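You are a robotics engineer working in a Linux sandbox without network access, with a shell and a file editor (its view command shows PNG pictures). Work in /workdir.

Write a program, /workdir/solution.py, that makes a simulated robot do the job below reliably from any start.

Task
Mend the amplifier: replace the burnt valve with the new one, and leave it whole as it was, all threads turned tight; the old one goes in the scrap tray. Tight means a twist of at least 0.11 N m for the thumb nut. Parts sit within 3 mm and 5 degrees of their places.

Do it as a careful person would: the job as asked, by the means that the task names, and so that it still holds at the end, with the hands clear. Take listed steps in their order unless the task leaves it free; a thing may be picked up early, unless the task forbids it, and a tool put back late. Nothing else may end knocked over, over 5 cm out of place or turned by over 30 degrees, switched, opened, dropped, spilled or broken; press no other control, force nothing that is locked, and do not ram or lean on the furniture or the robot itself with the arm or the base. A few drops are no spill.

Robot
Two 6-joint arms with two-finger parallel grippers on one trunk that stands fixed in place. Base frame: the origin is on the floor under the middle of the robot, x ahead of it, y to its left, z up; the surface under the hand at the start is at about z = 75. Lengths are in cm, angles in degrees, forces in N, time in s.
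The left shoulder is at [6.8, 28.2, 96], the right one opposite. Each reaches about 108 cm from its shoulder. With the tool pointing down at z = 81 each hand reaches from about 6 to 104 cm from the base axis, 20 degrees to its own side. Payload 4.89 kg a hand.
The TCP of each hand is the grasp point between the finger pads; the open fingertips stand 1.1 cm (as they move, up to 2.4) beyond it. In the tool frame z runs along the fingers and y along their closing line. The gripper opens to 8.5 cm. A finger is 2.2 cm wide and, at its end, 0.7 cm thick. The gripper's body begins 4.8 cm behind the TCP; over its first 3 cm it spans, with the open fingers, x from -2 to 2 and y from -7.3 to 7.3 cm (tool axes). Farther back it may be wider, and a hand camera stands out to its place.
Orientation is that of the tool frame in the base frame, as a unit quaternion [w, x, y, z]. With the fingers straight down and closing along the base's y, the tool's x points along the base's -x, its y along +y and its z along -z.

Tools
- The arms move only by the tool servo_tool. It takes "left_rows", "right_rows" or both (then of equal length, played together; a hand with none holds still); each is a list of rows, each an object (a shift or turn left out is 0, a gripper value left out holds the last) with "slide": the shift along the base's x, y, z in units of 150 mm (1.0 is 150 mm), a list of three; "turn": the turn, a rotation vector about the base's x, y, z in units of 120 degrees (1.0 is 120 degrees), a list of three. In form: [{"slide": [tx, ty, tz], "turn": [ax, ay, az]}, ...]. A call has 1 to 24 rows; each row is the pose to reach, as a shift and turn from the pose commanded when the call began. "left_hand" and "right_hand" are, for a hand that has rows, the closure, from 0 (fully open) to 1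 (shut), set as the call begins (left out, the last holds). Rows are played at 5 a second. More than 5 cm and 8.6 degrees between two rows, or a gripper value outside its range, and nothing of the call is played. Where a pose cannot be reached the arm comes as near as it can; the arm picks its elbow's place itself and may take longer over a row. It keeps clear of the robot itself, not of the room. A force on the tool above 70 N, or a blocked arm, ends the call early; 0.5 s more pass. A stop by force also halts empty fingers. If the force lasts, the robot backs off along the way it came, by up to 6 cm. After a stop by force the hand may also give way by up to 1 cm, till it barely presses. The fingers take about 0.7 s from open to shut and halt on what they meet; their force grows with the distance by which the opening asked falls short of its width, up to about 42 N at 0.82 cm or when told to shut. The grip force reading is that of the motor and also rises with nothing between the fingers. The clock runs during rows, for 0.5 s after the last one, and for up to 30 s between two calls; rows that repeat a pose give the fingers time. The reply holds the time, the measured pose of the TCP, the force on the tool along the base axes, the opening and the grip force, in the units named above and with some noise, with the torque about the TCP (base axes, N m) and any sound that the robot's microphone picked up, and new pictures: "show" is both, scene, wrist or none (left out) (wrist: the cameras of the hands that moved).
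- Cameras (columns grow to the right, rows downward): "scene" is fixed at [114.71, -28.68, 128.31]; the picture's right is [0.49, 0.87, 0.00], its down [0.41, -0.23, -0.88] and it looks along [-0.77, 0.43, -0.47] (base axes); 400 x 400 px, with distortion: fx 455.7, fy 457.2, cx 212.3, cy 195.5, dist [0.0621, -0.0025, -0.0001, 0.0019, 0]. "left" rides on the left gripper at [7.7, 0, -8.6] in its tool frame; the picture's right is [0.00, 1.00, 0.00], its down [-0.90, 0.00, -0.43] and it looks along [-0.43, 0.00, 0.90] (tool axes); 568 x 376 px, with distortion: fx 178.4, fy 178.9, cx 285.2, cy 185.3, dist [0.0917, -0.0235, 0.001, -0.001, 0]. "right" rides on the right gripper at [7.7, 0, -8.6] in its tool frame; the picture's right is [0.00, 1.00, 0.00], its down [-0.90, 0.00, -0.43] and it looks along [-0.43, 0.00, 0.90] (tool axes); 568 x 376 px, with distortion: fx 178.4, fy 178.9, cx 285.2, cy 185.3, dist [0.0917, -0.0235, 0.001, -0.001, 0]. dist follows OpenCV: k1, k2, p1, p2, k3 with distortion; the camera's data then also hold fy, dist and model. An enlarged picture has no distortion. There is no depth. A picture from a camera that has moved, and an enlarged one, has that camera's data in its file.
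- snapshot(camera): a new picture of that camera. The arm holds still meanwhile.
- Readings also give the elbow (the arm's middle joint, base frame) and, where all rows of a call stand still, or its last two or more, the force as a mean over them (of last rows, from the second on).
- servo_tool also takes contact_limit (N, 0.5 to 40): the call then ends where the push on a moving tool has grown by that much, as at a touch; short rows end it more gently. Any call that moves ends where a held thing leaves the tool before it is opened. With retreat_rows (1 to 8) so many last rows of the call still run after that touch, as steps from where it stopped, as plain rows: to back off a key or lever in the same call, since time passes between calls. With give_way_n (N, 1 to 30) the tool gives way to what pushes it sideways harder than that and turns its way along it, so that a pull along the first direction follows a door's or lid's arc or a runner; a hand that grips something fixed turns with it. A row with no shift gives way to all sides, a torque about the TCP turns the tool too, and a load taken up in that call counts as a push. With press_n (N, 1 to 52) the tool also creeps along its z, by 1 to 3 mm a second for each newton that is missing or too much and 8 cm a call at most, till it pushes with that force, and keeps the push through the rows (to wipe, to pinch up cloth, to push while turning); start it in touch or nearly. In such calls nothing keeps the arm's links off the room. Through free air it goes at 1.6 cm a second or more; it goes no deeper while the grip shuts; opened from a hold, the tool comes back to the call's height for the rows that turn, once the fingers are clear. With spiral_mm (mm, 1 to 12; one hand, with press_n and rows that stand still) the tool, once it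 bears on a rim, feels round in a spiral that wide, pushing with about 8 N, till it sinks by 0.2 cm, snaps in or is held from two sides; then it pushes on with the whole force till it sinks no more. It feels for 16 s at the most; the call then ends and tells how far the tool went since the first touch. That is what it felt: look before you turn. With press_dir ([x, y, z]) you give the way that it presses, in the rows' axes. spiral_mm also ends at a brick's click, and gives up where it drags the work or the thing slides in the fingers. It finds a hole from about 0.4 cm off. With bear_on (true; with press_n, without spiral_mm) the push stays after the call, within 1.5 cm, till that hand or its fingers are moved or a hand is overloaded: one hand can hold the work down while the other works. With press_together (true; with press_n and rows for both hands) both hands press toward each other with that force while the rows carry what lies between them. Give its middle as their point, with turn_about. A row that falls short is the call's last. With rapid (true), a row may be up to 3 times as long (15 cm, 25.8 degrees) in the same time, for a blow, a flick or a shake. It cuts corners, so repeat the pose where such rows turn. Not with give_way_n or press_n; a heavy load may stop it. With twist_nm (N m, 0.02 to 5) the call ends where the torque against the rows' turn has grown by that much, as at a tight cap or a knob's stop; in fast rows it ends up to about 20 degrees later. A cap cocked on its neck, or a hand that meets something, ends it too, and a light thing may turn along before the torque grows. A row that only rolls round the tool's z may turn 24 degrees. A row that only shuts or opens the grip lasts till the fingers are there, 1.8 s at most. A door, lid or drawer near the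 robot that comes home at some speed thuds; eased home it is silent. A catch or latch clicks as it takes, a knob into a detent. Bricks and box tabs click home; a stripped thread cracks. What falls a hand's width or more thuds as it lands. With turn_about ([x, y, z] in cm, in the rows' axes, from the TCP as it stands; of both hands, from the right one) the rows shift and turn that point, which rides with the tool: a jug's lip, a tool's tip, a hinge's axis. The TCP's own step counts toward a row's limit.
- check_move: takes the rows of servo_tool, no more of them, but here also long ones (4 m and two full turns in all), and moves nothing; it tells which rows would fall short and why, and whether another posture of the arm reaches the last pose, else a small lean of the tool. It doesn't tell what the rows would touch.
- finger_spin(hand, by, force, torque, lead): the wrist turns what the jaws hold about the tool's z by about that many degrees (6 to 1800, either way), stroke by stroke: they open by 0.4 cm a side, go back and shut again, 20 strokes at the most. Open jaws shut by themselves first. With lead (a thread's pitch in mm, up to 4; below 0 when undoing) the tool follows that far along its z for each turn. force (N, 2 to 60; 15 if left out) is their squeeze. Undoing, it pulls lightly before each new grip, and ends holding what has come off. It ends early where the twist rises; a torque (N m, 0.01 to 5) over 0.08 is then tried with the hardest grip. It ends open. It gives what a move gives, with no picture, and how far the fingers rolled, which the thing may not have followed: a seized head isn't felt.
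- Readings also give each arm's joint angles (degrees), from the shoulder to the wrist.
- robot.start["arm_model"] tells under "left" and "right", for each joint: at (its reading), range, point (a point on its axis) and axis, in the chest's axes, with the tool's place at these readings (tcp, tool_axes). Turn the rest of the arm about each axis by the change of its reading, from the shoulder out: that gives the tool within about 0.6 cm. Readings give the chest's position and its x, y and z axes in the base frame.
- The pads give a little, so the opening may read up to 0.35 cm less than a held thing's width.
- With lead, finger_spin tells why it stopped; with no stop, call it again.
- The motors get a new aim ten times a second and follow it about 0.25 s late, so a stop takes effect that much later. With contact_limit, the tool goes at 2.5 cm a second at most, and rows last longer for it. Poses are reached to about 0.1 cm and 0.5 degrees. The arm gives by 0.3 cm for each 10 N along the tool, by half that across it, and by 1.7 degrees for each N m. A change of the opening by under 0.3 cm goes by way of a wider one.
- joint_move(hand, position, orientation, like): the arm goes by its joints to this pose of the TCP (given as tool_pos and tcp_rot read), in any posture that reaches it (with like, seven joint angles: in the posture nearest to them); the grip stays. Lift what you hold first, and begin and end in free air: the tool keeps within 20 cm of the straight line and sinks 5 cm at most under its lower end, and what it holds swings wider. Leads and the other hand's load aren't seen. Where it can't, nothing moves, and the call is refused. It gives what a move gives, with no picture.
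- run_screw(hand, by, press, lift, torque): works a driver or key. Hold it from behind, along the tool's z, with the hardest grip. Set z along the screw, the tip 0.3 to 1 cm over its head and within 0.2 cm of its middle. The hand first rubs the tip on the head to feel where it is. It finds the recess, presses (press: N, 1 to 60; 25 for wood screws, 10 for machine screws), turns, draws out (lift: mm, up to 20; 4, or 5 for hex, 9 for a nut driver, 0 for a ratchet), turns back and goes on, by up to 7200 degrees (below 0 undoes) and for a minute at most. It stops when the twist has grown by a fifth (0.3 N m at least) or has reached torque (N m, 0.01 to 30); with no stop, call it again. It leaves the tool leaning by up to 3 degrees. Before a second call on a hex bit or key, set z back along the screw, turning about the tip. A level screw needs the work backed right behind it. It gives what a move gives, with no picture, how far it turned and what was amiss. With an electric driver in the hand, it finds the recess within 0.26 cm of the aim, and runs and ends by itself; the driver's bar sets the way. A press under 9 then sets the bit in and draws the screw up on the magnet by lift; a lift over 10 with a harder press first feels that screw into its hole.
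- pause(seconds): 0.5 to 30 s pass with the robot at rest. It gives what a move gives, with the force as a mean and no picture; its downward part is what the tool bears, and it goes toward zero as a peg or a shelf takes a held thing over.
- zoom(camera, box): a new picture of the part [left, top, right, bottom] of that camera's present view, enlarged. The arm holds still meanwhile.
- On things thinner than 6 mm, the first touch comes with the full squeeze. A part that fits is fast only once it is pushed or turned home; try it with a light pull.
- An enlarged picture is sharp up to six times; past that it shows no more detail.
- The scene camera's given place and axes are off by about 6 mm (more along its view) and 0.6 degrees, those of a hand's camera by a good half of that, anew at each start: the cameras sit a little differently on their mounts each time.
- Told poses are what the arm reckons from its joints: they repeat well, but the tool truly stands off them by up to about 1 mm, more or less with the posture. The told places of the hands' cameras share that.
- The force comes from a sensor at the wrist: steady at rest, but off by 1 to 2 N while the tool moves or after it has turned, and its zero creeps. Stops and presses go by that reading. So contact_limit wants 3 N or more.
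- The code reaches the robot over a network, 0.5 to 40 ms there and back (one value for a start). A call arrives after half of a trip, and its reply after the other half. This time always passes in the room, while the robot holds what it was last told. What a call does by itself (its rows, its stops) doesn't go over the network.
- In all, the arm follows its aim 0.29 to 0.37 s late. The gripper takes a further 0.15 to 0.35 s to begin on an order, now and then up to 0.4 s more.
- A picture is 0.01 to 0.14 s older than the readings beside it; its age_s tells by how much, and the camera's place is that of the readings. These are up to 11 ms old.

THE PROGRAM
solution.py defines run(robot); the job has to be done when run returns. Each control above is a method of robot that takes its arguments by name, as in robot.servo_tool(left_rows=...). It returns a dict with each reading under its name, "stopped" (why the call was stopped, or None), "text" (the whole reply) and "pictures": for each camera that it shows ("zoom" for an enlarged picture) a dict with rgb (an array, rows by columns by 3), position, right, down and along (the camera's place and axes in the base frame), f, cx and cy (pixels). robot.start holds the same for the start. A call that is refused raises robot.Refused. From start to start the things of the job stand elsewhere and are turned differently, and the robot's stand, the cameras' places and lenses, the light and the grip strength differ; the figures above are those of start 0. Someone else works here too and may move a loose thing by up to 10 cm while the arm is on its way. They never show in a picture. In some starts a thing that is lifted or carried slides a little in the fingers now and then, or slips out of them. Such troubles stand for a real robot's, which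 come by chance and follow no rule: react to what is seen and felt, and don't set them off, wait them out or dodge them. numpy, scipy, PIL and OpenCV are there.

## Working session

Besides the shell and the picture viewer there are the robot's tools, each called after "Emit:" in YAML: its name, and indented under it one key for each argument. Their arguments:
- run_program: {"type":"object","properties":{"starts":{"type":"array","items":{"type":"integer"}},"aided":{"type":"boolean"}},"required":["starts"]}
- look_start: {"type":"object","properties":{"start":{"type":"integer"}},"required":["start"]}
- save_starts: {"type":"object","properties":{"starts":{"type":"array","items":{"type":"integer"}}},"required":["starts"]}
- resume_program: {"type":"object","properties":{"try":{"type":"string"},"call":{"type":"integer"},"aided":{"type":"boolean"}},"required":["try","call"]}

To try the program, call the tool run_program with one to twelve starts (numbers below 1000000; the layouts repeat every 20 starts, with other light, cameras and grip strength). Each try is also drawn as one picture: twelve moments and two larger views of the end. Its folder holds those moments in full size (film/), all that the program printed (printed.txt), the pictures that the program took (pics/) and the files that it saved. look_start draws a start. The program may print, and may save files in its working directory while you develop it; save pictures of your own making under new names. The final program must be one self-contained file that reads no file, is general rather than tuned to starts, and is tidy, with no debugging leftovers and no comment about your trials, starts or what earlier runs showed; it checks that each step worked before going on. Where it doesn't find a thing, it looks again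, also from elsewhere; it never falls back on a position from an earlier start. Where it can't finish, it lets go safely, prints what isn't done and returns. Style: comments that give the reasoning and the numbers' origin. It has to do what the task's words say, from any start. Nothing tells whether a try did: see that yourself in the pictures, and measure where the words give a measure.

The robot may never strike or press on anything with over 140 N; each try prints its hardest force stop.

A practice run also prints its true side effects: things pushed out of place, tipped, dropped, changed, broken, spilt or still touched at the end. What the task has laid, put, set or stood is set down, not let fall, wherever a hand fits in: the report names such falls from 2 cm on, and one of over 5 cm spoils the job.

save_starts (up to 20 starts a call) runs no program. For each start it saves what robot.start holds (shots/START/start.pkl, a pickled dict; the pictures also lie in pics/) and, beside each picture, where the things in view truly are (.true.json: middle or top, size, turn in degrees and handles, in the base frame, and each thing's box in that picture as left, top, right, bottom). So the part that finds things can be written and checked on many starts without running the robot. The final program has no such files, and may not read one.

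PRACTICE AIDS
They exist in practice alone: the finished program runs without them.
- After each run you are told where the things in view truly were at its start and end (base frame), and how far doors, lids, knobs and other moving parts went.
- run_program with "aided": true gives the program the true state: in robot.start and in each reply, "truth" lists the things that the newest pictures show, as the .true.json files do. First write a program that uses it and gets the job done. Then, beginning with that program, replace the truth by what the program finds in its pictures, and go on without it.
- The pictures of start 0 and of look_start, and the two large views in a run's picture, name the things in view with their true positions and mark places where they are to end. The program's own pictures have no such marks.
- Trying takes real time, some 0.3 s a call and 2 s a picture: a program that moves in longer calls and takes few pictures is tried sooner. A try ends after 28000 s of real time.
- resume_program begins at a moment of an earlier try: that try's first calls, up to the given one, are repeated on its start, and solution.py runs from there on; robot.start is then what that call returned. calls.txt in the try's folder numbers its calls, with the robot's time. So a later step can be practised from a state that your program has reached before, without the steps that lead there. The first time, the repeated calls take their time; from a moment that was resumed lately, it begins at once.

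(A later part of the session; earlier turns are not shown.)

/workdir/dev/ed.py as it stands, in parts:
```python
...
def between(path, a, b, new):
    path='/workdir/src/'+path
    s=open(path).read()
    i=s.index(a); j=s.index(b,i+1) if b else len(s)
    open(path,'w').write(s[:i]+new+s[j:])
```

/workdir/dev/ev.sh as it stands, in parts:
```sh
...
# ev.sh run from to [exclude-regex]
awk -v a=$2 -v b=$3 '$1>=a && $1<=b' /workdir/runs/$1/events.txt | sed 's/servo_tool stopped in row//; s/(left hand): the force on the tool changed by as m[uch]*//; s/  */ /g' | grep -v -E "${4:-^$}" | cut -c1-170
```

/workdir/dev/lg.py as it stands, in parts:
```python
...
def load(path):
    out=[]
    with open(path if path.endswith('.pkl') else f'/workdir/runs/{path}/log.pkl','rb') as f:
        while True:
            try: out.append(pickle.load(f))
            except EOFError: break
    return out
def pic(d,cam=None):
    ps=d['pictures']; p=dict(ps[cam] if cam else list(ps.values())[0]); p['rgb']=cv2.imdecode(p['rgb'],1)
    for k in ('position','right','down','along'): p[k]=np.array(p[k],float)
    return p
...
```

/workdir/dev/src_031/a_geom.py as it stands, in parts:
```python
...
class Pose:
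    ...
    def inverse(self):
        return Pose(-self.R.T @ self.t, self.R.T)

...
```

```bash
cd /workdir && for s in 16 17; do echo == $s; grep -E "DROPPED|RAISED|ERR guard| ! |STEP" runs/033_start$s/events.txt | sed 's/  */ /g' | awk '$1>125' | grep -v "seat RAISED\|finger_spin\|= False" | cut -c1-150 | head -48; done; python - <<'E'
import sys; sys.path.insert(0,'dev')
from lg import *
L=load('033_start14')
ims=[pic(L[i][3])['rgb'][:376] for i in range(270,287) if L[i][0]=='zoom'][:6]
cv2.imwrite('view/m.png',np.vstack([np.hstack(ims[:3]),np.hstack(ims[3:])])[...,::-1]); print(len(ims),ims[0].shape)
E
```

```text
== 16
 127 587.9 = held [0.01 0.01 2.39 y90.0 t179.8] slant 0.2 ERR guard [0.03 0.09 0.06] tilt 0.2/0
 133 594.4 DROPPED [([76.9, 2.4, 87.3], -90.0, 51)] upright only 0
 133 594.4 STEP 4
 150 622.6 = True [76.47 2.48 87.52 y-0.1 t62.4] ERR guard [0.24 0.08 0.57] tilt 62.4/51
 153 631.2 take RAISED the hand met something on its way down
 157 638.6 take RAISED the hand met something on its way down
 161 646.2 take RAISED the hand met something on its way down
 165 653.9 take RAISED the hand met something on its way down
 170 661.5 = [76.47 3.88 87.52 y-0.6 t62.4] ERR guard [0.24 1.48 0.57] tilt 62.4/51
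 173 665.3 = [76.47 3.74 87.52 y-0.3 t62.4] ERR guard [0.24 1.34 0.57] tilt 62.4/51
 175 668.7 ! servo_tool stopped in row 1 (left hand): the held thing left the tool; the comman [] pos [77.41, 5.78, 89.87] F [-0.4, 0.1, 0.1] T 0.0 w 
 175 668.7 take RAISED a move was stopped: stopped in row 1 (left hand): the held thing left the tool; the commanded pose is now the measured one
 180 674.1 = [76.47 2.48 87.52 y-1.0 t62.4] ERR guard [0.13 0.17 0.47] tilt 62.4/53
 186 680.2 = [76.47 2.48 87.52 y-1.3 t62.4] ERR guard [0.13 0.17 0.47] tilt 62.4/53
 188 682.4 take RAISED the jaws did not shut on the guard
 207 714.8 = True [76.52 2.34 87.47 y0.3 t62.4] ERR guard [0.18 0.03 0.42] tilt 62.4/54
 211 723.6 = [76.52 2.55 87.47 y0.0 t62.4] ERR guard [0.19 0.24 0.42] tilt 62.4/54
 217 731.2 = [76.52 2.55 87.47 y0.1 t62.4] ERR guard [0.19 0.24 0.42] tilt 62.4/54
 219 734.1 take RAISED the jaws did not shut on the guard
 359 991.7 = True [76.42 2.33 87.07 y0.2 t56.0] ERR guard [0.04 0.01 0.09] tilt 56.0/55
 363 1002.4 = [76.42 2.33 87.07 y0.1 t56.0] ERR guard [0.04 0.01 0.09] tilt 56.0/55
 366 1006.4 = [76.42 2.33 87.07 y0.1 t56.0] ERR guard [0.04 0.01 0.09] tilt 56.0/55
 368 1009.0 ! servo_tool ['heard: pop'] pos [77.4, 1.8, 89.25] F [-5.5, 1.6, 5.0] T -0.04 w 3.64
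 368 1009.0 take RAISED the jaws did not shut on the guard
 531 1295.8 find RAISED the guard was not found
== 17
 127 573.9 = [60.97 7.92 86.46 y0.0 t0.0] ERR guard [-0.03 -0.08 0.01] tilt 0.0/0
 131 578.0 = held [0.03 -0.05 2.48 y90.1 t179.9] slant -0.1 ERR guard [-0.01 -0.14 -0.15] tilt 0.1/0
 137 584.0 DROPPED [([60.9, 8.1, 88.4], -89.0, 48)] upright only 0
 137 584.0 STEP 4
 154 612.5 = True [60.17 7.60 86.97 y0.7 t61.3] ERR guard [-0.07 -0.49 -1.07] tilt 61.3/48
 158 622.1 glance RAISED the guard is not where it was
 158 622.1 take RAISED the guard is not where it was
 184 666.3 = True [60.09 8.66 86.96 y0.8 t62.4] ERR guard [-0.15 0.57 -1.09] tilt 62.4/48
 188 678.1 glance RAISED the guard is not where it was
 188 678.1 take RAISED the guard is not where it was
 206 710.1 = True [60.13 8.79 86.97 y0.7 t61.4] ERR guard [-0.11 0.7 -1.07] tilt 61.4/48
 210 719.5 = [60.15 7.46 86.97 y2.3 t61.4] ERR guard [-0.09 -0.62 -1.07] tilt 61.4/48
 213 723.2 glance RAISED the guard is not where it was
 213 723.2 take RAISED the guard is not where it was
 240 769.6 = True [60.38 4.42 87.86 y0.7 t48.2] ERR guard [ 0.03 -3.67 -0.04] tilt 48.2/48
 244 781.0 = [60.35 5.61 87.86 y0.9 t48.2] ERR guard [ 0.01 -2.47 -0.04] tilt 48.2/48
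 246 784.8 ! servo_tool stopped in row 9 (left hand): the force on the tool changed by as much [] pos [62.29, 5.62, 90.62] F [1.4, 0.6, -0.6] T 0.08 w
 246 784.8 take RAISED the hand met something on its way down
 252 793.5 glance RAISED the guard is not where it was
 252 793.5 take RAISED the guard is not where it was
 421 1064.0 find RAISED the guard was not found
6 (376, 568, 3)
```

View /workdir/view/m.png

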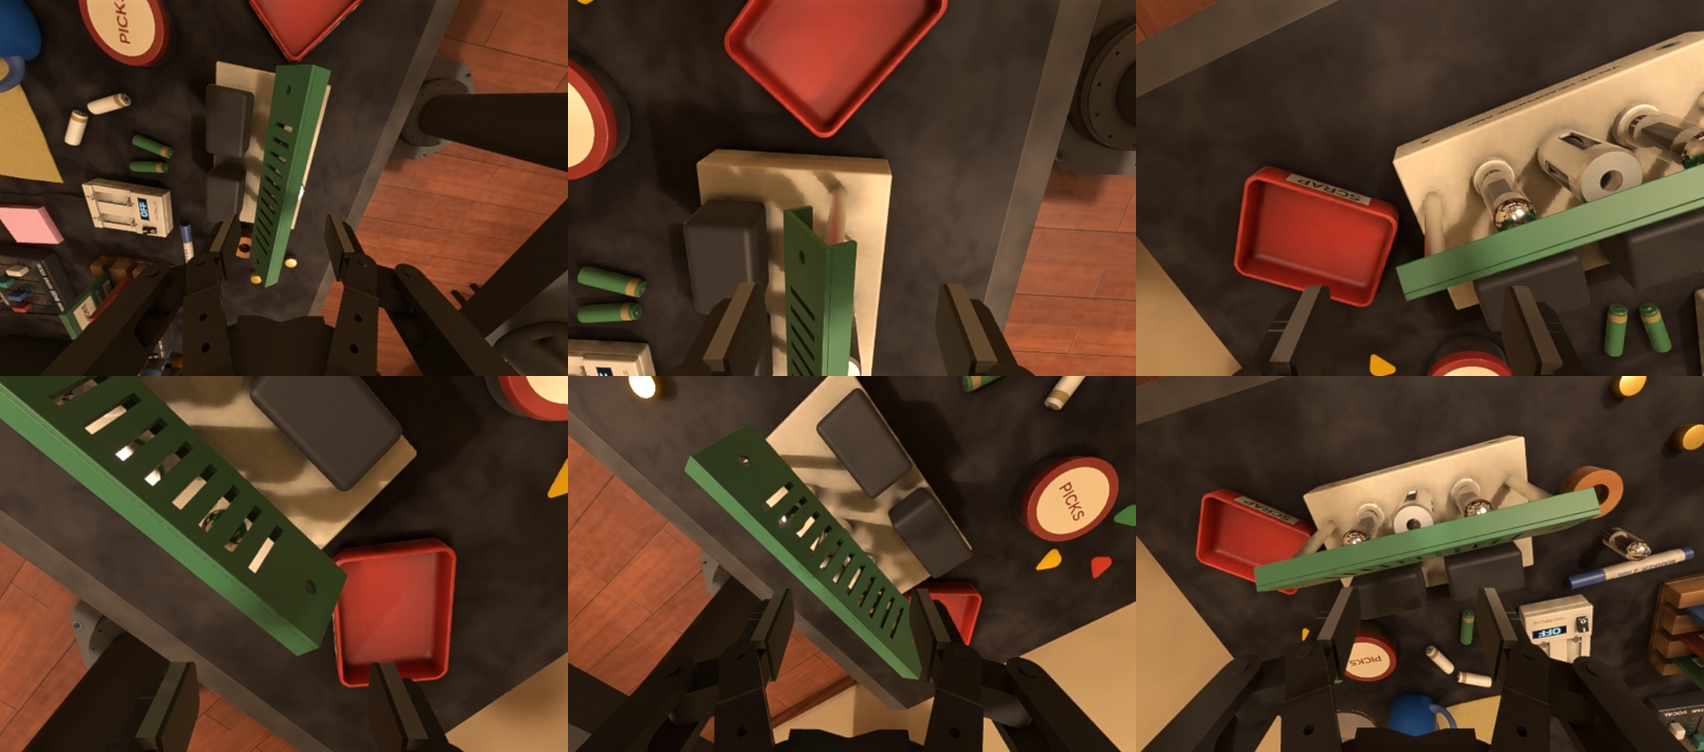

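```bash
cd /workdir && cat dev/nat.py; python dev/nat.py | cut -c1-200 | tail -50
```

```text
# what became of the slips that were not staged
import glob,re,sys
for f in sorted(glob.glob('/workdir/runs/*/events.txt')):
    L=[re.sub(' +',' ',l).strip() for l in open(f)]
    lastdrop=-99; seen=-99
    for i,l in enumerate(L):
        if not l.split() or not l.split()[0].isdigit(): continue
        n=int(l.split()[0])
        if 'DROP' in l: lastdrop=n
        if ('left the tool' in l or 'slipped out' in l) and n-lastdrop>4 and n-seen>3:
            seen=n
            ctx=[x for x in L[max(0,i-12):i] if re.search(r' (park|seat|discard|carry|set_down|take) ',x)][-1:]
            fnd=next((x for x in L[i:i+60] if '= True' in x and 'ERR' in x),'')
            print(f.split('/')[-2],l[:150],'|',ctx and ctx[0][:50],'|',fnd[:110])
020_start10 270 881.8 ! servo_tool stopped in row 9 (left hand): the held thing left the tool; the comman ['heard: thud'] pos [69.95, 38.74, 93.49] F [-0.1, 1.0,  | 269 879.5 seat guard 1.20 4 | 280 8
020_start12 75 115.7 ! servo_tool stopped in row 3 (left hand): the held thing left the tool; the comman [] pos [61.14, 11.43, 93.9] F [0.2, -0.2, 0.2] T -0.01 w  | 64 101.2 take left nut | 85 129.0 =
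020_start13 355 1110.8 take RAISED the right nut slipped out of the fingers | 345 1093.8 take right nut | 365 1125.2 = True [65.97 13.00 75.02 y0.2 t0.0] ERR amplifier [-0.03 0.01 0.07] tilt 0.0/0
020_start13 395 1172.0 ! servo_tool stopped in row 8 (left hand): the held thing left the tool; the comman ['heard: thud'] pos [66.05, 25.09, 93.52] F [2.8, 5.9,  | 393 1165.2 seat right nut 0.85 4 | 
020_start5 270 848.3 ! servo_tool stopped in row 7 (left hand): the held thing left the tool; the comman [] pos [63.05, 55.97, 92.52] F [0.2, 0.2, 0.3] T 0.03 w  | 258 825.5 take guard | 281 865.0 = T
022_start37 85 327.7 ! servo_tool stopped in row 7 (left hand): the held thing left the tool; the comman ['heard: thud'] pos [56.11, 28.0, 93.59] F [-0.8, 0.7, -1 | 83 322.6 set_down [56.10 27.97 77.4
022_start37 730 1584.8 ! servo_tool stopped in row 9 (left hand): the held thing left the tool; the comman [] pos [61.13, 16.52, 92.83] F [1.0, 0.2, 1.5] T -0.06  | [] | 741 1598.5 = True [60.99 7.92 
022_start37 1673 2778.7 ! servo_tool stopped in row 15 (left hand): the held thing left the tool; the comma [] pos [61.05, 8.01, 94.28] F [-0.8, 0.8, -0.2] T -0.0 | 1672 2773.0 seat left nut 0.85 4 | 
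025_start102 710 1516.4 withdraw RAISED the new valve slipped out of the fingers | 709 1515.3 park RAISED the new valve did not come  | 728 1540.7 = True [69.96 23.62 75.25 y-0.6 t0.0] ERR new valve [
025_start105 207 713.8 ! servo_tool stopped in row 6 (left hand): the held thing left the tool; the comman [] pos [62.85, 55.02, 79.08] F [0.4, -0.4, -0.5] T -0.01 | 206 711.3 carry [65.98 13.03 89.04
025_start111 132 596.2 ! servo_tool stopped in row 4 (left hand): the held thing left the tool; the comman [] pos [73.54, 46.44, 80.39] F [0.0, 0.1, 0.2] T 0.0 w 3 | 127 585.9 carry [82.06 54.94 77.41
027_start112 549 1332.3 ! servo_tool stopped in row 2 (left hand): the held thing left the tool; the comman [] pos [55.57, 21.74, 86.52] F [0.2, -0.4, 0.0] T 0.0 w | 546 1325.1 carry [60.98 -5.50 90.6
027_start112 703 1626.5 ! servo_tool stopped in row 4 (left hand): the held thing left the tool; the comman [] pos [56.08, 24.47, 86.41] F [0.3, -0.1, 0.2] T -0.02 | 701 1620.7 carry [60.98 -5.53 90.5
027_start113 132 621.0 ! servo_tool stopped in row 2 (left hand): the held thing left the tool; the comman [] pos [60.91, 49.98, 78.85] F [0.4, -0.2, -0.2] T 0.01  | 126 591.3 carry [60.97 54.08 77.37
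027_start116 567 1448.7 ! servo_tool stopped in row 2 (left hand): the held thing left the tool; the comman [] pos [70.98, 24.46, 82.96] F [0.7, -0.5, -0.2] T 0.0  | 566 1446.1 carry [75.95 -5.43 90.7
027_start116 644 1579.5 take RAISED the right nut slipped out of the fingers | 634 1562.5 take right nut | 663 1605.7 = True [66.85 -2.68 75.07 y9.2 t0.0] ERR right nut [0.05 0.02 0.11] tilt 0.0/0
027_start120 164 444.9 ! servo_tool stopped in row 3 (left hand): the held thing left the tool; the comman [] pos [65.48, 38.87, 78.93] F [0.2, -0.2, -0.1] T 0.0 w | [] | 182 467.8 = True [65.59 38.81
027_start120 195 488.0 ! servo_tool stopped in row 2 (left hand): the held thing left the tool; the comman [] pos [62.46, 38.24, 79.11] F [0.0, -0.1, -0.4] T 0.01  | 193 484.4 carry [59.00 37.47 77.72
028_start124 253 686.5 ! servo_tool stopped in row 4 (left hand): the held thing left the tool; the comman ['heard: thud'] pos [57.5, 27.49, 91.47] F [-0.2, -0.4,  | 249 675.2 carry [61.05 21.45 90.70
028_start136 159 469.6 take RAISED the left nut slipped out of the fingers | 148 450.2 take left nut | 177 492.2 = True [71.00 24.43 75.04 y7.2 t0.0] ERR left nut [0. 0.03 0.08] tilt 0.0/0
028_start136 266 630.3 take RAISED the left nut slipped out of the fingers | [] | 284 653.2 = True [75.51 25.85 76.57 y-175.0 t180.0] ERR left nut [0.01 0.05 0.13] tilt 180.0/180
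028_start136 295 690.2 ! servo_tool stopped in row 1 (left hand): the held thing left the tool; the comman [] pos [76.34, 25.24, 79.39] F [0.1, -0.1, 0.7] T 0.0 w  | 294 669.9 carry [70.69 27.04 77.08
031_start52 344 1010.8 ! servo_tool stopped in row 3 (left hand): the held thing left the tool; the comman [] pos [57.39, 17.72, 83.18] F [-0.4, 1.1, -0.3] T -0.0 | 341 1002.2 carry [60.92 11.64 90.64
031_start53 86 322.6 ! servo_tool stopped in row 2 (left hand): the held thing left the tool; the comman [] pos [60.99, 32.94, 79.26] F [-0.4, 0.6, 0.4] T 0.03 w  | 82 307.6 carry [60.96 32.95 77.57 y
031_start54 346 1056.7 ! servo_tool stopped in row 3 (left hand): the held thing left the tool; the comman [] pos [62.38, 27.61, 88.49] F [0.6, -0.2, -0.3] T -0.0 | 342 1045.8 carry [65.92 21.52 90.63
031_start55 303 983.0 carry RAISED the guard slipped out of the fingers | 299 953.3 carry [81.11 3.03 89.02 y89.6 t179.7] | 317 1000.2 = True [81.04 3.05 75.10 y-0.1 t0.0] ERR amplifier [0.04 0.05 0.1
031_start58 444 1341.7 take RAISED the right nut slipped out of the fingers | 434 1326.0 take right nut | 464 1367.0 = True [64.57 -13.11 74.86 y8.4 t0.0] ERR right nut [-0.03 -0.11 -0.1 ] tilt 0.0/0
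033_start16 175 668.7 ! servo_tool stopped in row 1 (left hand): the held thing left the tool; the comman [] pos [77.41, 5.78, 89.87] F [-0.4, 0.1, 0.1] T 0.0 w 3 | 166 655.2 take guard | 207 714.8 = 
```

```bash
cd /workdir && PYTHONPATH=dev:$PYTHONPATH python - <<'E'
from ed import *
between('g_job.py','        # The jaws have squared the part up','        # The valve leaves its socket','''        held = arm.pose.inverse() @ part.pose
        # The jaws have centred the part between them.
        arm.load, arm.held, part.fitted = part, held - held(part.hold[0] * Z)[1] * Y, False
''')
E
./mk.sh final; cp -r src dev/src_034; diff -r dev/src_031 src
```

```text
1500 solution.py
diff -r dev/src_031/d_vision.py src/d_vision.py
164c164
< def turned(thing, pose, axes, most):
---
> def turned(thing, pose, axes, most, step=None):
167c167
<     return [Pose(middle, turn(way)) @ (pose - middle) for way in lattice(most, thing.swing, axes)]
---
>     return [Pose(middle, turn(way)) @ (pose - middle) for way in lattice(most, step or thing.swing, axes)]
diff -r dev/src_031/f_stock.py src/f_stock.py
244c244
<         if thing is self.amplifier and self.guard.fitted:
---
>         if thing is self.amplifier:
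246c246
<                 view.hide((guess @ self.guard.home)(self.guard.points))
---
>                 view.hide(self.guard.pose(self.guard.points))
252a253,254
>             if thing is self.guard:     # on the studs' ends it may roll far about its length
>                 poses += turned(thing, pose, [pose.R[:, 1]], 40, 4)
277c279
<     def glance(self, thing):
---
>     def glance(self, thing, reach=1.4):
282c284
<         pose = search(views, thing.shape, [was], lattice(1.4, 0.07, axes), 0.07)
---
>         pose = search(views, thing.shape, [was], lattice(reach, 0.07, axes), 0.07)
diff -r dev/src_031/g_job.py src/g_job.py
28d27
<         self.bumps = []          # poses at which the hand met something unforeseen
29a29
>         self.bumps = []          # poses at which the hand met something unforeseen in that step
89c89,90
<             turns = [pose.R @ hand_at(point, yaw).R for yaw in (-90, 90)]
---
>             rolls = np.linspace(0, math.degrees(math.asin(pose.R[2, 0])), 1 + round(pose.tilt / 10))
>             turns = [pose.R @ turn(roll * Y) @ hand_at(point, yaw).R for yaw in (-90, 90) for roll in rolls]
95c96
<             stops = (abs(slant) > 6) + abs(slant - resting_lean(slant)) / 90
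---
>             stops = (abs(slant) > 6) + abs(slant - resting_lean(slant)) / 90 + 6 * abs(R[:, 1] @ pose.R[:, 2])
141c142
<         self.glance(part)
---
>         self.glance(part, 1.4 if part.round else 0.5)     # from so near, one slot of the guard passes for the next
305a307,310
>         if part.lost:
>             self.find(part)
>         if self.amplifier.top(part.pose(part.points)).any():
>             self.fetch(part)     # lying on the amplifier, it may hide the place where it has to go
338,342c343,352
<         """Valve and can are fast once they are heard to snap in."""
<         def snaps(_):
<             if 'snap' not in self.arm.heard:
<                 self.arm.press(force)
<             return 'snap' in self.arm.heard
---
>         """Valve and can are fast once they are heard to snap in. A straight push comes first, since feeling
>         round leans a part that has already entered. The arm gives by 0.03 cm for each newton."""
>         arm = self.arm
> 
>         def snaps(high):
>             if 'snap' not in arm.heard:
>                 arm.feel(arm.aim - (high + 0.04 * force) * Z, force=force, pace=0.1)
>             if 'snap' not in arm.heard:
>                 arm.press(force)
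>             return 'snap' in arm.heard
420a431
>         self.bumps = []
```

Emit:
run_program:
  starts: [200,201,202,203,204,205,206,207,208,209,210,211]

```text
start 200: the program ran to its end; ended at 1514 s after 458 calls; force stops 0; side effects: none; picture: runs/034_start200/film.png
truly, at the start (base frame, cm): valve guard middle [61.0, 13.0, 87.2], turned -90.0 degrees; new valve middle [58.7, 28.4, 77.8], turned -166.0 degrees; power valve middle [61.0, 17.4, 83.1], turned -90.0 degrees; power valve middle [61.0, 8.6, 83.1], turned -90.0 degrees; screening can middle [61.0, 13.0, 82.7], turned -90.0 degrees; thumb nut middle [61.0, 21.5, 88.7], turned -90.0 degrees; thumb nut middle [61.0, 4.5, 88.7], turned -90.0 degrees; burnt valve middle [61.0, 13.0, 82.2], turned -90.0 degrees; scrap top [65.0, -7.0, 75.4], turned -90.0 degrees; scrap tray middle [65.0, -7.0, 76.4], turned -90.0 degrees; valve holder middle [65.0, 30.0, 76.2], turned -90.0 degrees; amplifier middle [64.0, 13.0, 81.9], turned -90.0 degrees; guitar pick middle [76.9, -6.9, 75.1], turned -90.0 degrees; tin lid middle [80.0, 1.0, 77.8], turned -90.0 degrees; drive middle [81.8, 44.0, 80.8], turned -90.0 degrees; guitar pick middle [81.3, -11.5, 75.1], turned -40.0 degrees
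truly, at the end (base frame, cm): valve guard middle [61.0, 13.0, 87.2], turned -90.0 degrees; new valve middle [61.0, 13.0, 82.1], turned -165.0 degrees; power valve middle [61.0, 17.4, 83.1], turned -90.0 degrees; power valve middle [61.0, 8.6, 83.1], turned -90.0 degrees; screening can middle [61.0, 13.0, 82.7], turned -103.0 degrees; thumb nut middle [61.0, 21.5, 88.7], turned -96.0 degrees; thumb nut middle [60.9, 4.5, 88.7], turned -71.0 degrees; burnt valve middle [64.6, -7.1, 76.5], turned -75.0 degrees; scrap top [65.0, -7.0, 75.4], turned -90.0 degrees; valve holder middle [65.0, 30.0, 76.2], turned -90.0 degrees
truly, parts that move: charger switch turns from -12 (shut) to 12 (open) degrees: -12 at the start, -12 to -12 on the way, -12 at the end; second spring contact slides from 0 (shut) to 4 (open) mm: -0 at the start, -0 to -0 on the way, -0 at the end; first spring contact slides from 0 (shut) to 4 (open) mm: -0 at the start, -0 to -0 on the way, -0 at the end; copy button slides from 0 (shut) to 2 (open) mm: -0 at the start, -0 to -0 on the way, -0 at the end; dock switch turns from -12 (shut) to 12 (open) degrees: -12 at the start, -12 to -12 on the way, -12 at the end
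The left nut has borne a twist of 0.25 N m.
The right nut has borne a twist of 0.22 N m.
The amplifier is mended.

start 201: the program ran to its end; ended at 1431 s after 444 calls; force stops 0; side effects: none; picture: runs/034_start201/film.png
truly, at the start (base frame, cm): valve guard middle [66.0, 8.0, 87.2], turned -90.0 degrees; new valve middle [64.0, 32.0, 77.8], turned -64.0 degrees; power valve middle [66.0, 12.4, 83.1], turned -90.0 degrees; power valve middle [66.0, 3.6, 83.1], turned -90.0 degrees; screening can middle [66.0, 8.0, 82.7], turned -90.0 degrees; thumb nut middle [66.0, 16.5, 88.7], turned -90.0 degrees; thumb nut middle [66.0, -0.5, 88.7], turned -90.0 degrees; burnt valve middle [66.0, 8.0, 82.2], turned -90.0 degrees; scrap top [70.0, -12.0, 75.4], turned -90.0 degrees; valve holder middle [70.0, 25.0, 76.2], turned -90.0 degrees; marker middle [80.8, 29.8, 75.7], turned -86.0 degrees; amplifier middle [69.0, 8.0, 81.9], turned -90.0 degrees; drive middle [86.8, 39.0, 80.8], turned -90.0 degrees; charger switch middle [85.7, 23.6, 78.0], turned to -12.0 degrees (shut -12.0, open 12.0); scrap tray middle [70.0, -12.0, 76.4], turned -90.0 degrees; drive middle [91.0, 39.0, 80.8], turned -90.0 degrees
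truly, at the end (base frame, cm): valve guard middle [66.0, 8.0, 87.2], turned -90.0 degrees; new valve middle [65.9, 8.0, 82.1], turned -64.0 degrees; power valve middle [65.9, 12.4, 83.1], turned -90.0 degrees; power valve middle [65.9, 3.6, 83.1], turned -90.0 degrees; screening can middle [65.9, 8.0, 82.7], turned -89.0 degrees; thumb nut middle [65.9, 16.5, 88.7], turned -90.0 degrees; thumb nut middle [65.9, -0.5, 88.7], turned -74.0 degrees; burnt valve middle [69.4, -11.8, 76.5], turned -75.0 degrees; scrap top [70.0, -12.0, 75.4], turned -90.0 degrees
truly, parts that move: charger switch turns from -12 (shut) to 12 (open) degrees: -12 at the start, -12 to -12 on the way, -12 at the end; first spring contact slides from 0 (shut) to 4 (open) mm: -0 at the start, -0 to -0 on the way, -0 at the end; second spring contact slides from 0 (shut) to 4 (open) mm: -0 at the start, -0 to -0 on the way, -0 at the end; copy button slides from 0 (shut) to 2 (open) mm: -0 at the start, -0 to -0 on the way, -0 at the end; dock switch turns from -12 (shut) to 12 (open) degrees: -12 at the start, -12 to -12 on the way, -12 at the end
The left nut has borne a twist of 0.33 N m.
The right nut has borne a twist of 0.22 N m.
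The amplifier is mended.

start 202: the program ran to its end; ended at 1522 s after 458 calls; force stops 0; side effects: none; picture: runs/034_start202/film.png
truly, at the start (base frame, cm): valve guard middle [76.0, 8.0, 87.2], turned -90.0 degrees; new valve middle [69.0, 26.0, 77.8], turned -72.0 degrees; power valve middle [76.0, 12.4, 83.1], turned -90.0 degrees; power valve middle [76.0, 3.6, 83.1], turned -90.0 degrees; screening can middle [76.0, 8.0, 82.7], turned -90.0 degrees; thumb nut middle [76.0, 16.5, 88.7], turned -90.0 degrees; thumb nut middle [76.0, -0.5, 88.7], turned -90.0 degrees; burnt valve middle [76.0, 8.0, 82.2], turned -90.0 degrees; scrap top [80.0, -12.0, 75.4], turned -90.0 degrees
truly, at the end (base frame, cm): valve guard middle [76.1, 7.9, 87.2], turned -90.0 degrees; new valve middle [76.0, 8.0, 82.2], turned -69.0 degrees; power valve middle [76.0, 12.4, 83.1], turned -90.0 degrees; power valve middle [76.0, 3.6, 83.1], turned -90.0 degrees; screening can middle [76.0, 8.0, 82.7], turned -89.0 degrees; thumb nut middle [76.0, 16.5, 88.7], turned -71.0 degrees; thumb nut middle [76.0, -0.5, 88.7], turned -12.0 degrees; burnt valve middle [79.6, -12.0, 76.5], turned -76.0 degrees; scrap top [80.0, -12.0, 75.4], turned -90.0 degrees
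truly, parts that move: charger switch turns from -12 (shut) to 12 (open) degrees: -12 at the start, -12 to -12 on the way, -12 at the end; second spring contact slides from 0 (shut) to 4 (open) mm: -0 at the start, -0 to -0 on the way, -0 at the end; first spring contact slides from 0 (shut) to 4 (open) mm: -0 at the start, -0 to -0 on the way, -0 at the end; dock switch turns from -12 (shut) to 12 (open) degrees: -12 at the start, -12 to -12 on the way, -12 at the end
The left nut has borne a twist of 0.26 N m.
The right nut has borne a twist of 0.22 N m.
The amplifier is mended.

start 203: the program ran to its end; ended at 1419 s after 428 calls; force stops 0; side effects: none; picture: runs/034_start203/film.png
truly, at the start (base frame, cm): valve guard middle [71.0, 18.0, 87.2], turned -90.0 degrees; new valve middle [65.7, 35.2, 77.8], turned -170.0 degrees; power valve middle [71.0, 22.4, 83.1], turned -90.0 degrees; power valve middle [71.0, 13.6, 83.1], turned -90.0 degrees; screening can middle [71.0, 18.0, 82.7], turned -90.0 degrees; thumb nut middle [71.0, 26.5, 88.7], turned -90.0 degrees; thumb nut middle [71.0, 9.5, 88.7], turned -90.0 degrees; burnt valve middle [71.0, 18.0, 82.2], turned -90.0 degrees; scrap top [75.0, -2.0, 75.4], turned -90.0 degrees; valve holder middle [75.0, 35.0, 76.2], turned -90.0 degrees; drive middle [91.8, 49.0, 80.8], turned -90.0 degrees; marker middle [85.8, 39.9, 75.7], turned -86.0 degrees; charger switch middle [90.7, 33.6, 78.0], turned to -12.0 degrees (shut -12.0, open 12.0); drive middle [96.0, 49.0, 80.8], turned -90.0 degrees; pen middle [85.9, 60.4, 75.4], turned -93.0 degrees; amplifier middle [74.0, 18.0, 81.9], turned -90.0 degrees
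truly, at the end (base frame, cm): valve guard middle [70.9, 17.9, 87.2], turned -90.0 degrees; new valve middle [71.0, 18.0, 82.1], turned -168.0 degrees; power valve middle [71.0, 22.4, 83.1], turned -90.0 degrees; power valve middle [71.0, 13.6, 83.1], turned -90.0 degrees; screening can middle [71.0, 18.0, 82.7], turned -90.0 degrees; thumb nut middle [71.0, 26.5, 88.7], turned -58.0 degrees; thumb nut middle [71.0, 9.5, 88.7], turned 55.0 degrees; burnt valve middle [74.7, -2.1, 76.5], turned 106.0 degrees; scrap top [75.0, -2.0, 75.4], turned -90.0 degrees
truly, parts that move: charger switch turns from -12 (shut) to 12 (open) degrees: -12 at the start, -12 to -12 on the way, -12 at the end; second spring contact slides from 0 (shut) to 4 (open) mm: -0 at the start, -0 to -0 on the way, -0 at the end; first spring contact slides from 0 (shut) to 4 (open) mm: -0 at the start, -0 to -0 on the way, -0 at the end; copy button slides from 0 (shut) to 2 (open) mm: -0 at the start, -0 to -0 on the way, -0 at the end; dock switch turns from -12 (shut) to 12 (open) degrees: -12 at the start, -12 to -12 on the way, -12 at the end
The left nut has borne a twist of 0.29 N m.
The right nut has borne a twist of 0.27 N m.
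The amplifier is mended.

start 204: the program ran to its end; ended at 1459 s after 450 calls; force stops 0; side effects: none; picture: runs/034_start204/film.png
truly, at the start (base frame, cm): valve guard middle [61.0, 13.0, 87.2], turned -90.0 degrees; new valve middle [61.5, 40.4, 77.8], turned -11.0 degrees; power valve middle [61.0, 17.4, 83.1], turned -90.0 degrees; power valve middle [61.0, 8.6, 83.1], turned -90.0 degrees; screening can middle [61.0, 13.0, 82.7], turned -90.0 degrees; thumb nut middle [61.0, 21.5, 88.7], turned -90.0 degrees; thumb nut middle [61.0, 4.5, 88.7], turned -90.0 degrees; burnt valve middle [61.0, 13.0, 82.2], turned -90.0 degrees; scrap top [61.0, -4.2, 75.4], turned 164.0 degrees; valve holder middle [65.0, 30.0, 76.2], turned -90.0 degrees; amplifier middle [64.0, 13.0, 81.9], turned -90.0 degrees; marker middle [75.8, 34.8, 75.7], turned -86.0 degrees; charger switch middle [80.7, 28.6, 78.0], turned to -12.0 degrees (shut -12.0, open 12.0); drive middle [81.8, 44.0, 80.8], turned -90.0 degrees; scrap tray middle [61.0, -4.2, 76.4], turned 164.0 degrees
truly, at the end (base frame, cm): valve guard middle [61.0, 13.1, 87.2], turned -90.0 degrees; new valve middle [61.0, 13.0, 82.2], turned -15.0 degrees; power valve middle [61.0, 17.4, 83.1], turned -90.0 degrees; power valve middle [61.0, 8.6, 83.1], turned -90.0 degrees; screening can middle [61.0, 13.0, 82.7], turned -90.0 degrees; thumb nut middle [61.0, 21.5, 88.7], turned -57.0 degrees; thumb nut middle [61.0, 4.5, 88.7], turned -73.0 degrees; burnt valve middle [60.8, -4.3, 76.5], turned -45.0 degrees; scrap top [61.0, -4.2, 75.4], turned 164.0 degrees; valve holder middle [65.0, 30.0, 76.2], turned -90.0 degrees
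truly, parts that move: charger switch turns from -12 (shut) to 12 (open) degrees: -12 at the start, -12 to -12 on the way, -12 at the end; second spring contact slides from 0 (shut) to 4 (open) mm: -0 at the start, -0 to -0 on the way, -0 at the end; first spring contact slides from 0 (shut) to 4 (open) mm: -0 at the start, -0 to -0 on the way, -0 at the end; dock switch turns from -12 (shut) to 12 (open) degrees: -12 at the start, -12 to -12 on the way, -12 at the end
The left nut has borne a twist of 0.26 N m.
The right nut has borne a twist of 0.23 N m.
The amplifier is mended.

start 205: the program ran to its end; ended at 2175 s after 632 calls; force stops 0; side effects: none; picture: runs/034_start205/film.png
truly, at the start (base frame, cm): valve guard middle [66.0, 13.0, 87.2], turned -90.0 degrees; new valve middle [59.6, 0.6, 77.8], turned 40.0 degrees; power valve middle [66.0, 17.4, 83.1], turned -90.0 degrees; power valve middle [66.0, 8.6, 83.1], turned -90.0 degrees; screening can middle [66.0, 13.0, 82.7], turned -90.0 degrees; thumb nut middle [66.0, 21.5, 88.7], turned -90.0 degrees; thumb nut middle [66.0, 4.5, 88.7], turned -90.0 degrees; burnt valve middle [66.0, 13.0, 82.2], turned -90.0 degrees; scrap top [70.0, -7.0, 75.4], turned -90.0 degrees; scrap tray middle [70.0, -7.0, 76.4], turned -90.0 degrees; valve holder middle [70.0, 30.0, 76.2], turned -90.0 degrees; amplifier middle [69.0, 13.0, 81.9], turned -90.0 degrees; marker middle [80.8, 34.8, 75.7], turned -86.0 degrees; drive middle [86.8, 44.0, 80.8], turned -90.0 degrees; charger switch middle [85.7, 28.6, 78.0], turned to -12.0 degrees (shut -12.0, open 12.0); guitar pick middle [81.9, -6.9, 75.1], turned -90.0 degrees
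truly, at the end (base frame, cm): valve guard middle [65.9, 13.0, 87.2], turned -90.0 degrees; new valve middle [66.0, 12.9, 82.2], turned 41.0 degrees; power valve middle [66.0, 17.4, 83.1], turned -90.0 degrees; power valve middle [66.0, 8.6, 83.1], turned -90.0 degrees; screening can middle [66.0, 13.0, 82.7], turned -90.0 degrees; thumb nut middle [66.0, 21.5, 88.7], turned -114.0 degrees; thumb nut middle [66.0, 4.5, 88.7], turned -58.0 degrees; burnt valve middle [69.9, -7.1, 76.5], turned -73.0 degrees; scrap top [70.0, -7.0, 75.4], turned -90.0 degrees
truly, parts that move: charger switch turns from -12 (shut) to 12 (open) degrees: -12 at the start, -12 to -12 on the way, -12 at the end; second spring contact slides from 0 (shut) to 4 (open) mm: -0 at the start, -0 to -0 on the way, -0 at the end; first spring contact slides from 0 (shut) to 4 (open) mm: -0 at the start, -0 to -0 on the way, -0 at the end; copy button slides from 0 (shut) to 2 (open) mm: -0 at the start, -0 to -0 on the way, -0 at the end; dock switch turns from -12 (shut) to 12 (open) degrees: -12 at the start, -12 to -12 on the way, -12 at the end
the left nut slipped out of the fingers; trying again
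the left nut slipped out of the fingers; trying again
The left nut has borne a twist of 0.21 N m.
The right nut has borne a twist of 0.23 N m.
The amplifier is mended.

start 206: the program ran to its end; ended at 1495 s after 440 calls; force stops 0; side effects: none; picture: runs/034_start206/film.png
truly, at the start (base frame, cm): valve guard middle [76.0, 18.0, 87.2], turned -90.0 degrees; new valve middle [84.8, 34.7, 77.8], turned -50.0 degrees; power valve middle [76.0, 22.4, 83.1], turned -90.0 degrees; power valve middle [76.0, 13.6, 83.1], turned -90.0 degrees; screening can middle [76.0, 18.0, 82.7], turned -90.0 degrees; thumb nut middle [76.0, 26.5, 88.7], turned -90.0 degrees; thumb nut middle [76.0, 9.5, 88.7], turned -90.0 degrees; burnt valve middle [76.0, 18.0, 82.2], turned -90.0 degrees; scrap top [74.9, -0.4, 75.4], turned 135.0 degrees; scrap tray middle [74.9, -0.4, 76.4], turned 135.0 degrees
truly, at the end (base frame, cm): valve guard middle [75.9, 18.1, 87.2], turned -90.0 degrees; new valve middle [76.0, 18.0, 82.1], turned -141.0 degrees; power valve middle [76.0, 22.4, 83.1], turned -90.0 degrees; power valve middle [76.0, 13.6, 83.1], turned -90.0 degrees; screening can middle [76.0, 18.0, 82.7], turned -90.0 degrees; thumb nut middle [76.0, 26.5, 88.7], turned -57.0 degrees; thumb nut middle [76.0, 9.5, 88.7], turned -112.0 degrees; burnt valve middle [74.8, -1.3, 76.4], turned 106.0 degrees; scrap top [74.9, -0.4, 75.4], turned 135.0 degrees
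truly, parts that move: charger switch turns from -12 (shut) to 12 (open) degrees: -12 at the start, -12 to -12 on the way, -12 at the end; second spring contact slides from 0 (shut) to 4 (open) mm: -0 at the start, -0 to -0 on the way, -0 at the end; first spring contact slides from 0 (shut) to 4 (open) mm: -0 at the start, -0 to -0 on the way, -0 at the end; dock switch turns from -12 (shut) to 12 (open) degrees: -12 at the start, -12 to -12 on the way, -12 at the end
The left nut has borne a twist of 0.28 N m.
The right nut has borne a twist of 0.20 N m.
The amplifier is mended.

start 207: the program ran to its end; ended at 1591 s after 515 calls; force stops 0; side effects: none; picture: runs/034_start207/film.png
truly, at the start (base frame, cm): valve guard middle [66.0, -2.0, 87.2], turned -90.0 degrees; new valve middle [58.4, -7.2, 77.8], turned -124.0 degrees; power valve middle [66.0, 2.4, 83.1], turned -90.0 degrees; power valve middle [66.0, -6.4, 83.1], turned -90.0 degrees; screening can middle [66.0, -2.0, 82.7], turned -90.0 degrees; thumb nut middle [66.0, 6.5, 88.7], turned -90.0 degrees; thumb nut middle [66.0, -10.5, 88.7], turned -90.0 degrees; burnt valve middle [66.0, -2.0, 82.2], turned -90.0 degrees; scrap top [70.0, -22.0, 75.4], turned -90.0 degrees; scrap tray middle [70.0, -22.0, 76.4], turned -90.0 degrees; guitar pick middle [81.9, -21.9, 75.1], turned -90.0 degrees; valve holder middle [70.0, 15.0, 76.2], turned -90.0 degrees; amplifier middle [69.0, -2.0, 81.9], turned -90.0 degrees; guitar pick middle [86.3, -26.5, 75.1], turned -40.0 degrees; tin lid middle [85.0, -14.0, 77.8], turned -90.0 degrees; pick tin middle [85.0, -14.0, 76.5], turned -90.0 degrees
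truly, at the end (base frame, cm): valve guard middle [66.0, -2.0, 87.2], turned -90.0 degrees; new valve middle [66.0, -2.0, 82.1], turned 174.0 degrees; power valve middle [66.0, 2.4, 83.1], turned -90.0 degrees; power valve middle [66.0, -6.4, 83.1], turned -90.0 degrees; screening can middle [66.0, -2.0, 82.7], turned -90.0 degrees; thumb nut middle [66.0, 6.5, 88.7], turned -99.0 degrees; thumb nut middle [66.0, -10.5, 88.7], turned -70.0 degrees; burnt valve middle [69.8, -22.1, 76.5], turned 105.0 degrees; scrap top [70.0, -22.0, 75.4], turned -90.0 degrees
truly, parts that move: charger switch turns from -12 (shut) to 12 (open) degrees: -12 at the start, -12 to -12 on the way, -12 at the end; second spring contact slides from 0 (shut) to 4 (open) mm: -0 at the start, -0 to -0 on the way, -0 at the end; first spring contact slides from 0 (shut) to 4 (open) mm: -0 at the start, -0 to -0 on the way, -0 at the end; copy button slides from 0 (shut) to 2 (open) mm: -0 at the start, -0 to -0 on the way, -0 at the end; dock switch turns from -12 (shut) to 12 (open) degrees: -12 at the start, -12 to -12 on the way, -12 at the end
the left nut slipped out of the fingers; trying again
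The left nut has borne a twist of 0.23 N m.
The right nut has borne a twist of 0.25 N m.
The amplifier is mended.

start 208: the program ran to its end; ended at 1450 s after 448 calls; force stops 0; side effects: none; picture: runs/034_start208/film.png
truly, at the start (base frame, cm): valve guard middle [61.0, 3.0, 87.2], turned -90.0 degrees; new valve middle [58.4, 19.2, 77.8], turned -108.0 degrees; power valve middle [61.0, 7.4, 83.1], turned -90.0 degrees; power valve middle [61.0, -1.4, 83.1], turned -90.0 degrees; screening can middle [61.0, 3.0, 82.7], turned -90.0 degrees; thumb nut middle [61.0, 11.5, 88.7], turned -90.0 degrees; thumb nut middle [61.0, -5.5, 88.7], turned -90.0 degrees; burnt valve middle [61.0, 3.0, 82.2], turned -90.0 degrees; scrap top [65.0, -17.0, 75.4], turned -90.0 degrees; scrap tray middle [65.0, -17.0, 76.4], turned -90.0 degrees; valve holder middle [65.0, 20.0, 76.2], turned -90.0 degrees; amplifier middle [64.0, 3.0, 81.9], turned -90.0 degrees; guitar pick middle [76.9, -16.9, 75.1], turned -90.0 degrees; tin lid middle [80.0, -9.0, 77.8], turned -90.0 degrees; pick tin middle [80.0, -9.0, 76.5], turned -90.0 degrees; guitar pick middle [81.3, -21.5, 75.1], turned -40.0 degrees
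truly, at the end (base frame, cm): valve guard middle [61.0, 2.9, 87.2], turned -90.0 degrees; new valve middle [61.0, 3.0, 82.2], turned -105.0 degrees; power valve middle [61.0, 7.4, 83.1], turned -90.0 degrees; power valve middle [61.0, -1.4, 83.1], turned -90.0 degrees; screening can middle [61.0, 3.0, 82.7], turned -101.0 degrees; thumb nut middle [61.0, 11.5, 88.7], turned -77.0 degrees; thumb nut middle [61.0, -5.5, 88.7], turned -65.0 degrees; burnt valve middle [64.5, -17.2, 76.5], turned -75.0 degrees; scrap top [65.0, -17.0, 75.4], turned -90.0 degrees; valve holder middle [65.0, 20.0, 76.2], turned -90.0 degrees
truly, parts that move: charger switch turns from -12 (shut) to 12 (open) degrees: -12 at the start, -12 to -12 on the way, -12 at the end; second spring contact slides from 0 (shut) to 4 (open) mm: -0 at the start, -0 to -0 on the way, -0 at the end; first spring contact slides from 0 (shut) to 4 (open) mm: -0 at the start, -0 to -0 on the way, -0 at the end; copy button slides from 0 (shut) to 2 (open) mm: -0 at the start, -0 to -0 on the way, -0 at the end; dock switch turns from -12 (shut) to 12 (open) degrees: -12 at the start, -12 to -12 on the way, -12 at the end
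The left nut has borne a twist of 0.25 N m.
The right nut has borne a twist of 0.22 N m.
The amplifier is mended.

start 209: the program ran to its end; ended at 1489 s after 487 calls; force stops 0; side effects: none; picture: runs/034_start209/film.png
truly, at the start (base frame, cm): valve guard middle [66.0, -2.0, 87.2], turned -90.0 degrees; new valve middle [58.1, 8.3, 77.8], turned 4.0 degrees; power valve middle [66.0, 2.4, 83.1], turned -90.0 degrees; power valve middle [66.0, -6.4, 83.1], turned -90.0 degrees; screening can middle [66.0, -2.0, 82.7], turned -90.0 degrees; thumb nut middle [66.0, 6.5, 88.7], turned -90.0 degrees; thumb nut middle [66.0, -10.5, 88.7], turned -90.0 degrees; burnt valve middle [66.0, -2.0, 82.2], turned -90.0 degrees; scrap top [65.9, -19.4, 75.4], turned -22.0 degrees; scrap tray middle [65.9, -19.4, 76.4], turned -22.0 degrees
truly, at the end (base frame, cm): valve guard middle [66.0, -1.9, 87.2], turned -91.0 degrees; new valve middle [66.0, -2.0, 82.2], turned -5.0 degrees; power valve middle [66.0, 2.4, 83.1], turned -90.0 degrees; power valve middle [66.0, -6.4, 83.1], turned -90.0 degrees; screening can middle [66.0, -2.0, 82.7], turned -90.0 degrees; thumb nut middle [66.0, 6.5, 88.7], turned -57.0 degrees; thumb nut middle [66.0, -10.5, 88.7], turned -97.0 degrees; burnt valve middle [65.8, -19.7, 76.5], turned 134.0 degrees; scrap top [65.9, -19.4, 75.4], turned -22.0 degrees
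truly, parts that move: charger switch turns from -12 (shut) to 12 (open) degrees: -12 at the start, -12 to -12 on the way, -12 at the end; second spring contact slides from 0 (shut) to 4 (open) mm: -0 at the start, -0 to -0 on the way, -0 at the end; first spring contact slides from 0 (shut) to 4 (open) mm: -0 at the start, -0 to -0 on the way, -0 at the end; dock switch turns from -12 (shut) to 12 (open) degrees: -12 at the start, -12 to -12 on the way, -12 at the end
The left nut has borne a twist of 0.21 N m.
The right nut has borne a twist of 0.23 N m.
The amplifier is mended.

start 210: the program ran to its end; ended at 1533 s after 494 calls; force stops 0; side effects: none; picture: runs/034_start210/film.png
truly, at the start (base frame, cm): valve guard middle [71.0, 13.0, 87.2], turned -90.0 degrees; new valve middle [72.2, 36.6, 77.8], turned -133.0 degrees; power valve middle [71.0, 17.4, 83.1], turned -90.0 degrees; power valve middle [71.0, 8.6, 83.1], turned -90.0 degrees; screening can middle [71.0, 13.0, 82.7], turned -90.0 degrees; thumb nut middle [71.0, 21.5, 88.7], turned -90.0 degrees; thumb nut middle [71.0, 4.5, 88.7], turned -90.0 degrees; burnt valve middle [71.0, 13.0, 82.2], turned -90.0 degrees; scrap top [69.2, -4.3, 75.4], turned -17.0 degrees; scrap tray middle [69.2, -4.3, 76.4], turned -17.0 degrees; valve holder middle [75.0, 30.0, 76.2], turned -90.0 degrees; drive middle [91.8, 44.0, 80.8], turned -90.0 degrees; amplifier middle [74.0, 13.0, 81.9], turned -90.0 degrees
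truly, at the end (base frame, cm): valve guard middle [70.9, 13.0, 87.2], turned -90.0 degrees; new valve middle [71.0, 13.0, 82.2], turned -136.0 degrees; power valve middle [71.0, 17.4, 83.1], turned -90.0 degrees; power valve middle [71.0, 8.6, 83.1], turned -90.0 degrees; screening can middle [71.0, 13.0, 82.7], turned -90.0 degrees; thumb nut middle [71.0, 21.5, 88.7], turned -55.0 degrees; thumb nut middle [71.0, 4.5, 88.7], turned -77.0 degrees; burnt valve middle [68.9, -4.2, 76.5], turned -75.0 degrees; scrap top [69.2, -4.3, 75.4], turned -17.0 degrees
truly, parts that move: charger switch turns from -12 (shut) to 12 (open) degrees: -12 at the start, -12 to -12 on the way, -12 at the end; second spring contact slides from 0 (shut) to 4 (open) mm: -0 at the start, -0 to -0 on the way, -0 at the end; first spring contact slides from 0 (shut) to 4 (open) mm: -0 at the start, -0 to -0 on the way, -0 at the end; copy button slides from 0 (shut) to 2 (open) mm: -0 at the start, -0 to -0 on the way, -0 at the end; dock switch turns from -12 (shut) to 12 (open) degrees: -12 at the start, -12 to -12 on the way, -12 at the end
The left nut has borne a twist of 0.25 N m.
the right nut is not where it was; trying again
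The right nut has borne a twist of 0.25 N m.
The amplifier is mended.

start 211: the program ran to its end; ended at 1461 s after 443 calls; force stops 0; side effects: none; picture: runs/034_start211/film.png
truly, at the start (base frame, cm): valve guard middle [76.0, 13.0, 87.2], turned -90.0 degrees; new valve middle [66.9, 21.3, 77.8], turned 157.0 degrees; power valve middle [76.0, 17.4, 83.1], turned -90.0 degrees; power valve middle [76.0, 8.6, 83.1], turned -90.0 degrees; screening can middle [76.0, 13.0, 82.7], turned -90.0 degrees; thumb nut middle [76.0, 21.5, 88.7], turned -90.0 degrees; thumb nut middle [76.0, 4.5, 88.7], turned -90.0 degrees; burnt valve middle [76.0, 13.0, 82.2], turned -90.0 degrees; scrap top [75.2, -5.0, 75.4], turned -19.0 degrees; scrap tray middle [75.2, -5.0, 76.4], turned -19.0 degrees
truly, at the end (base frame, cm): valve guard middle [76.0, 13.0, 87.2], turned -90.0 degrees; new valve middle [76.0, 13.0, 82.1], turned 159.0 degrees; power valve middle [76.0, 17.4, 83.1], turned -90.0 degrees; power valve middle [76.0, 8.6, 83.1], turned -90.0 degrees; screening can middle [76.0, 13.0, 82.7], turned -90.0 degrees; thumb nut middle [76.0, 21.5, 88.7], turned -57.0 degrees; thumb nut middle [76.0, 4.5, 88.7], turned -90.0 degrees; burnt valve middle [74.9, -5.2, 76.5], turned 90.0 degrees; scrap top [75.2, -5.0, 75.4], turned -19.0 degrees
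truly, parts that move: charger switch turns from -12 (shut) to 12 (open) degrees: -12 at the start, -12 to -12 on the way, -12 at the end; second spring contact slides from 0 (shut) to 4 (open) mm: -0 at the start, -0 to -0 on the way, -0 at the end; first spring contact slides from 0 (shut) to 4 (open) mm: -0 at the start, -0 to -0 on the way, -0 at the end; copy button slides from 0 (shut) to 2 (open) mm: -0 at the start, -0 to -0 on the way, -0 at the end; dock switch turns from -12 (shut) to 12 (open) degrees: -12 at the start, -12 to -12 on the way, -12 at the end
The left nut has borne a twist of 0.26 N m.
The right nut has borne a twist of 0.24 N m.
The amplifier is mended.
```

```bash
cd /workdir && cp solution.py dev/solution_034.py; ls runs/034_start205; cat runs/034_start205/printed.txt
```

```text
calls.txt
film
film.png
pics
printed.txt
solution.py
the left nut slipped out of the fingers; trying again
the left nut slipped out of the fingers; trying again
The left nut has borne a twist of 0.21 N m.
The right nut has borne a twist of 0.23 N m.
The amplifier is mended.
```

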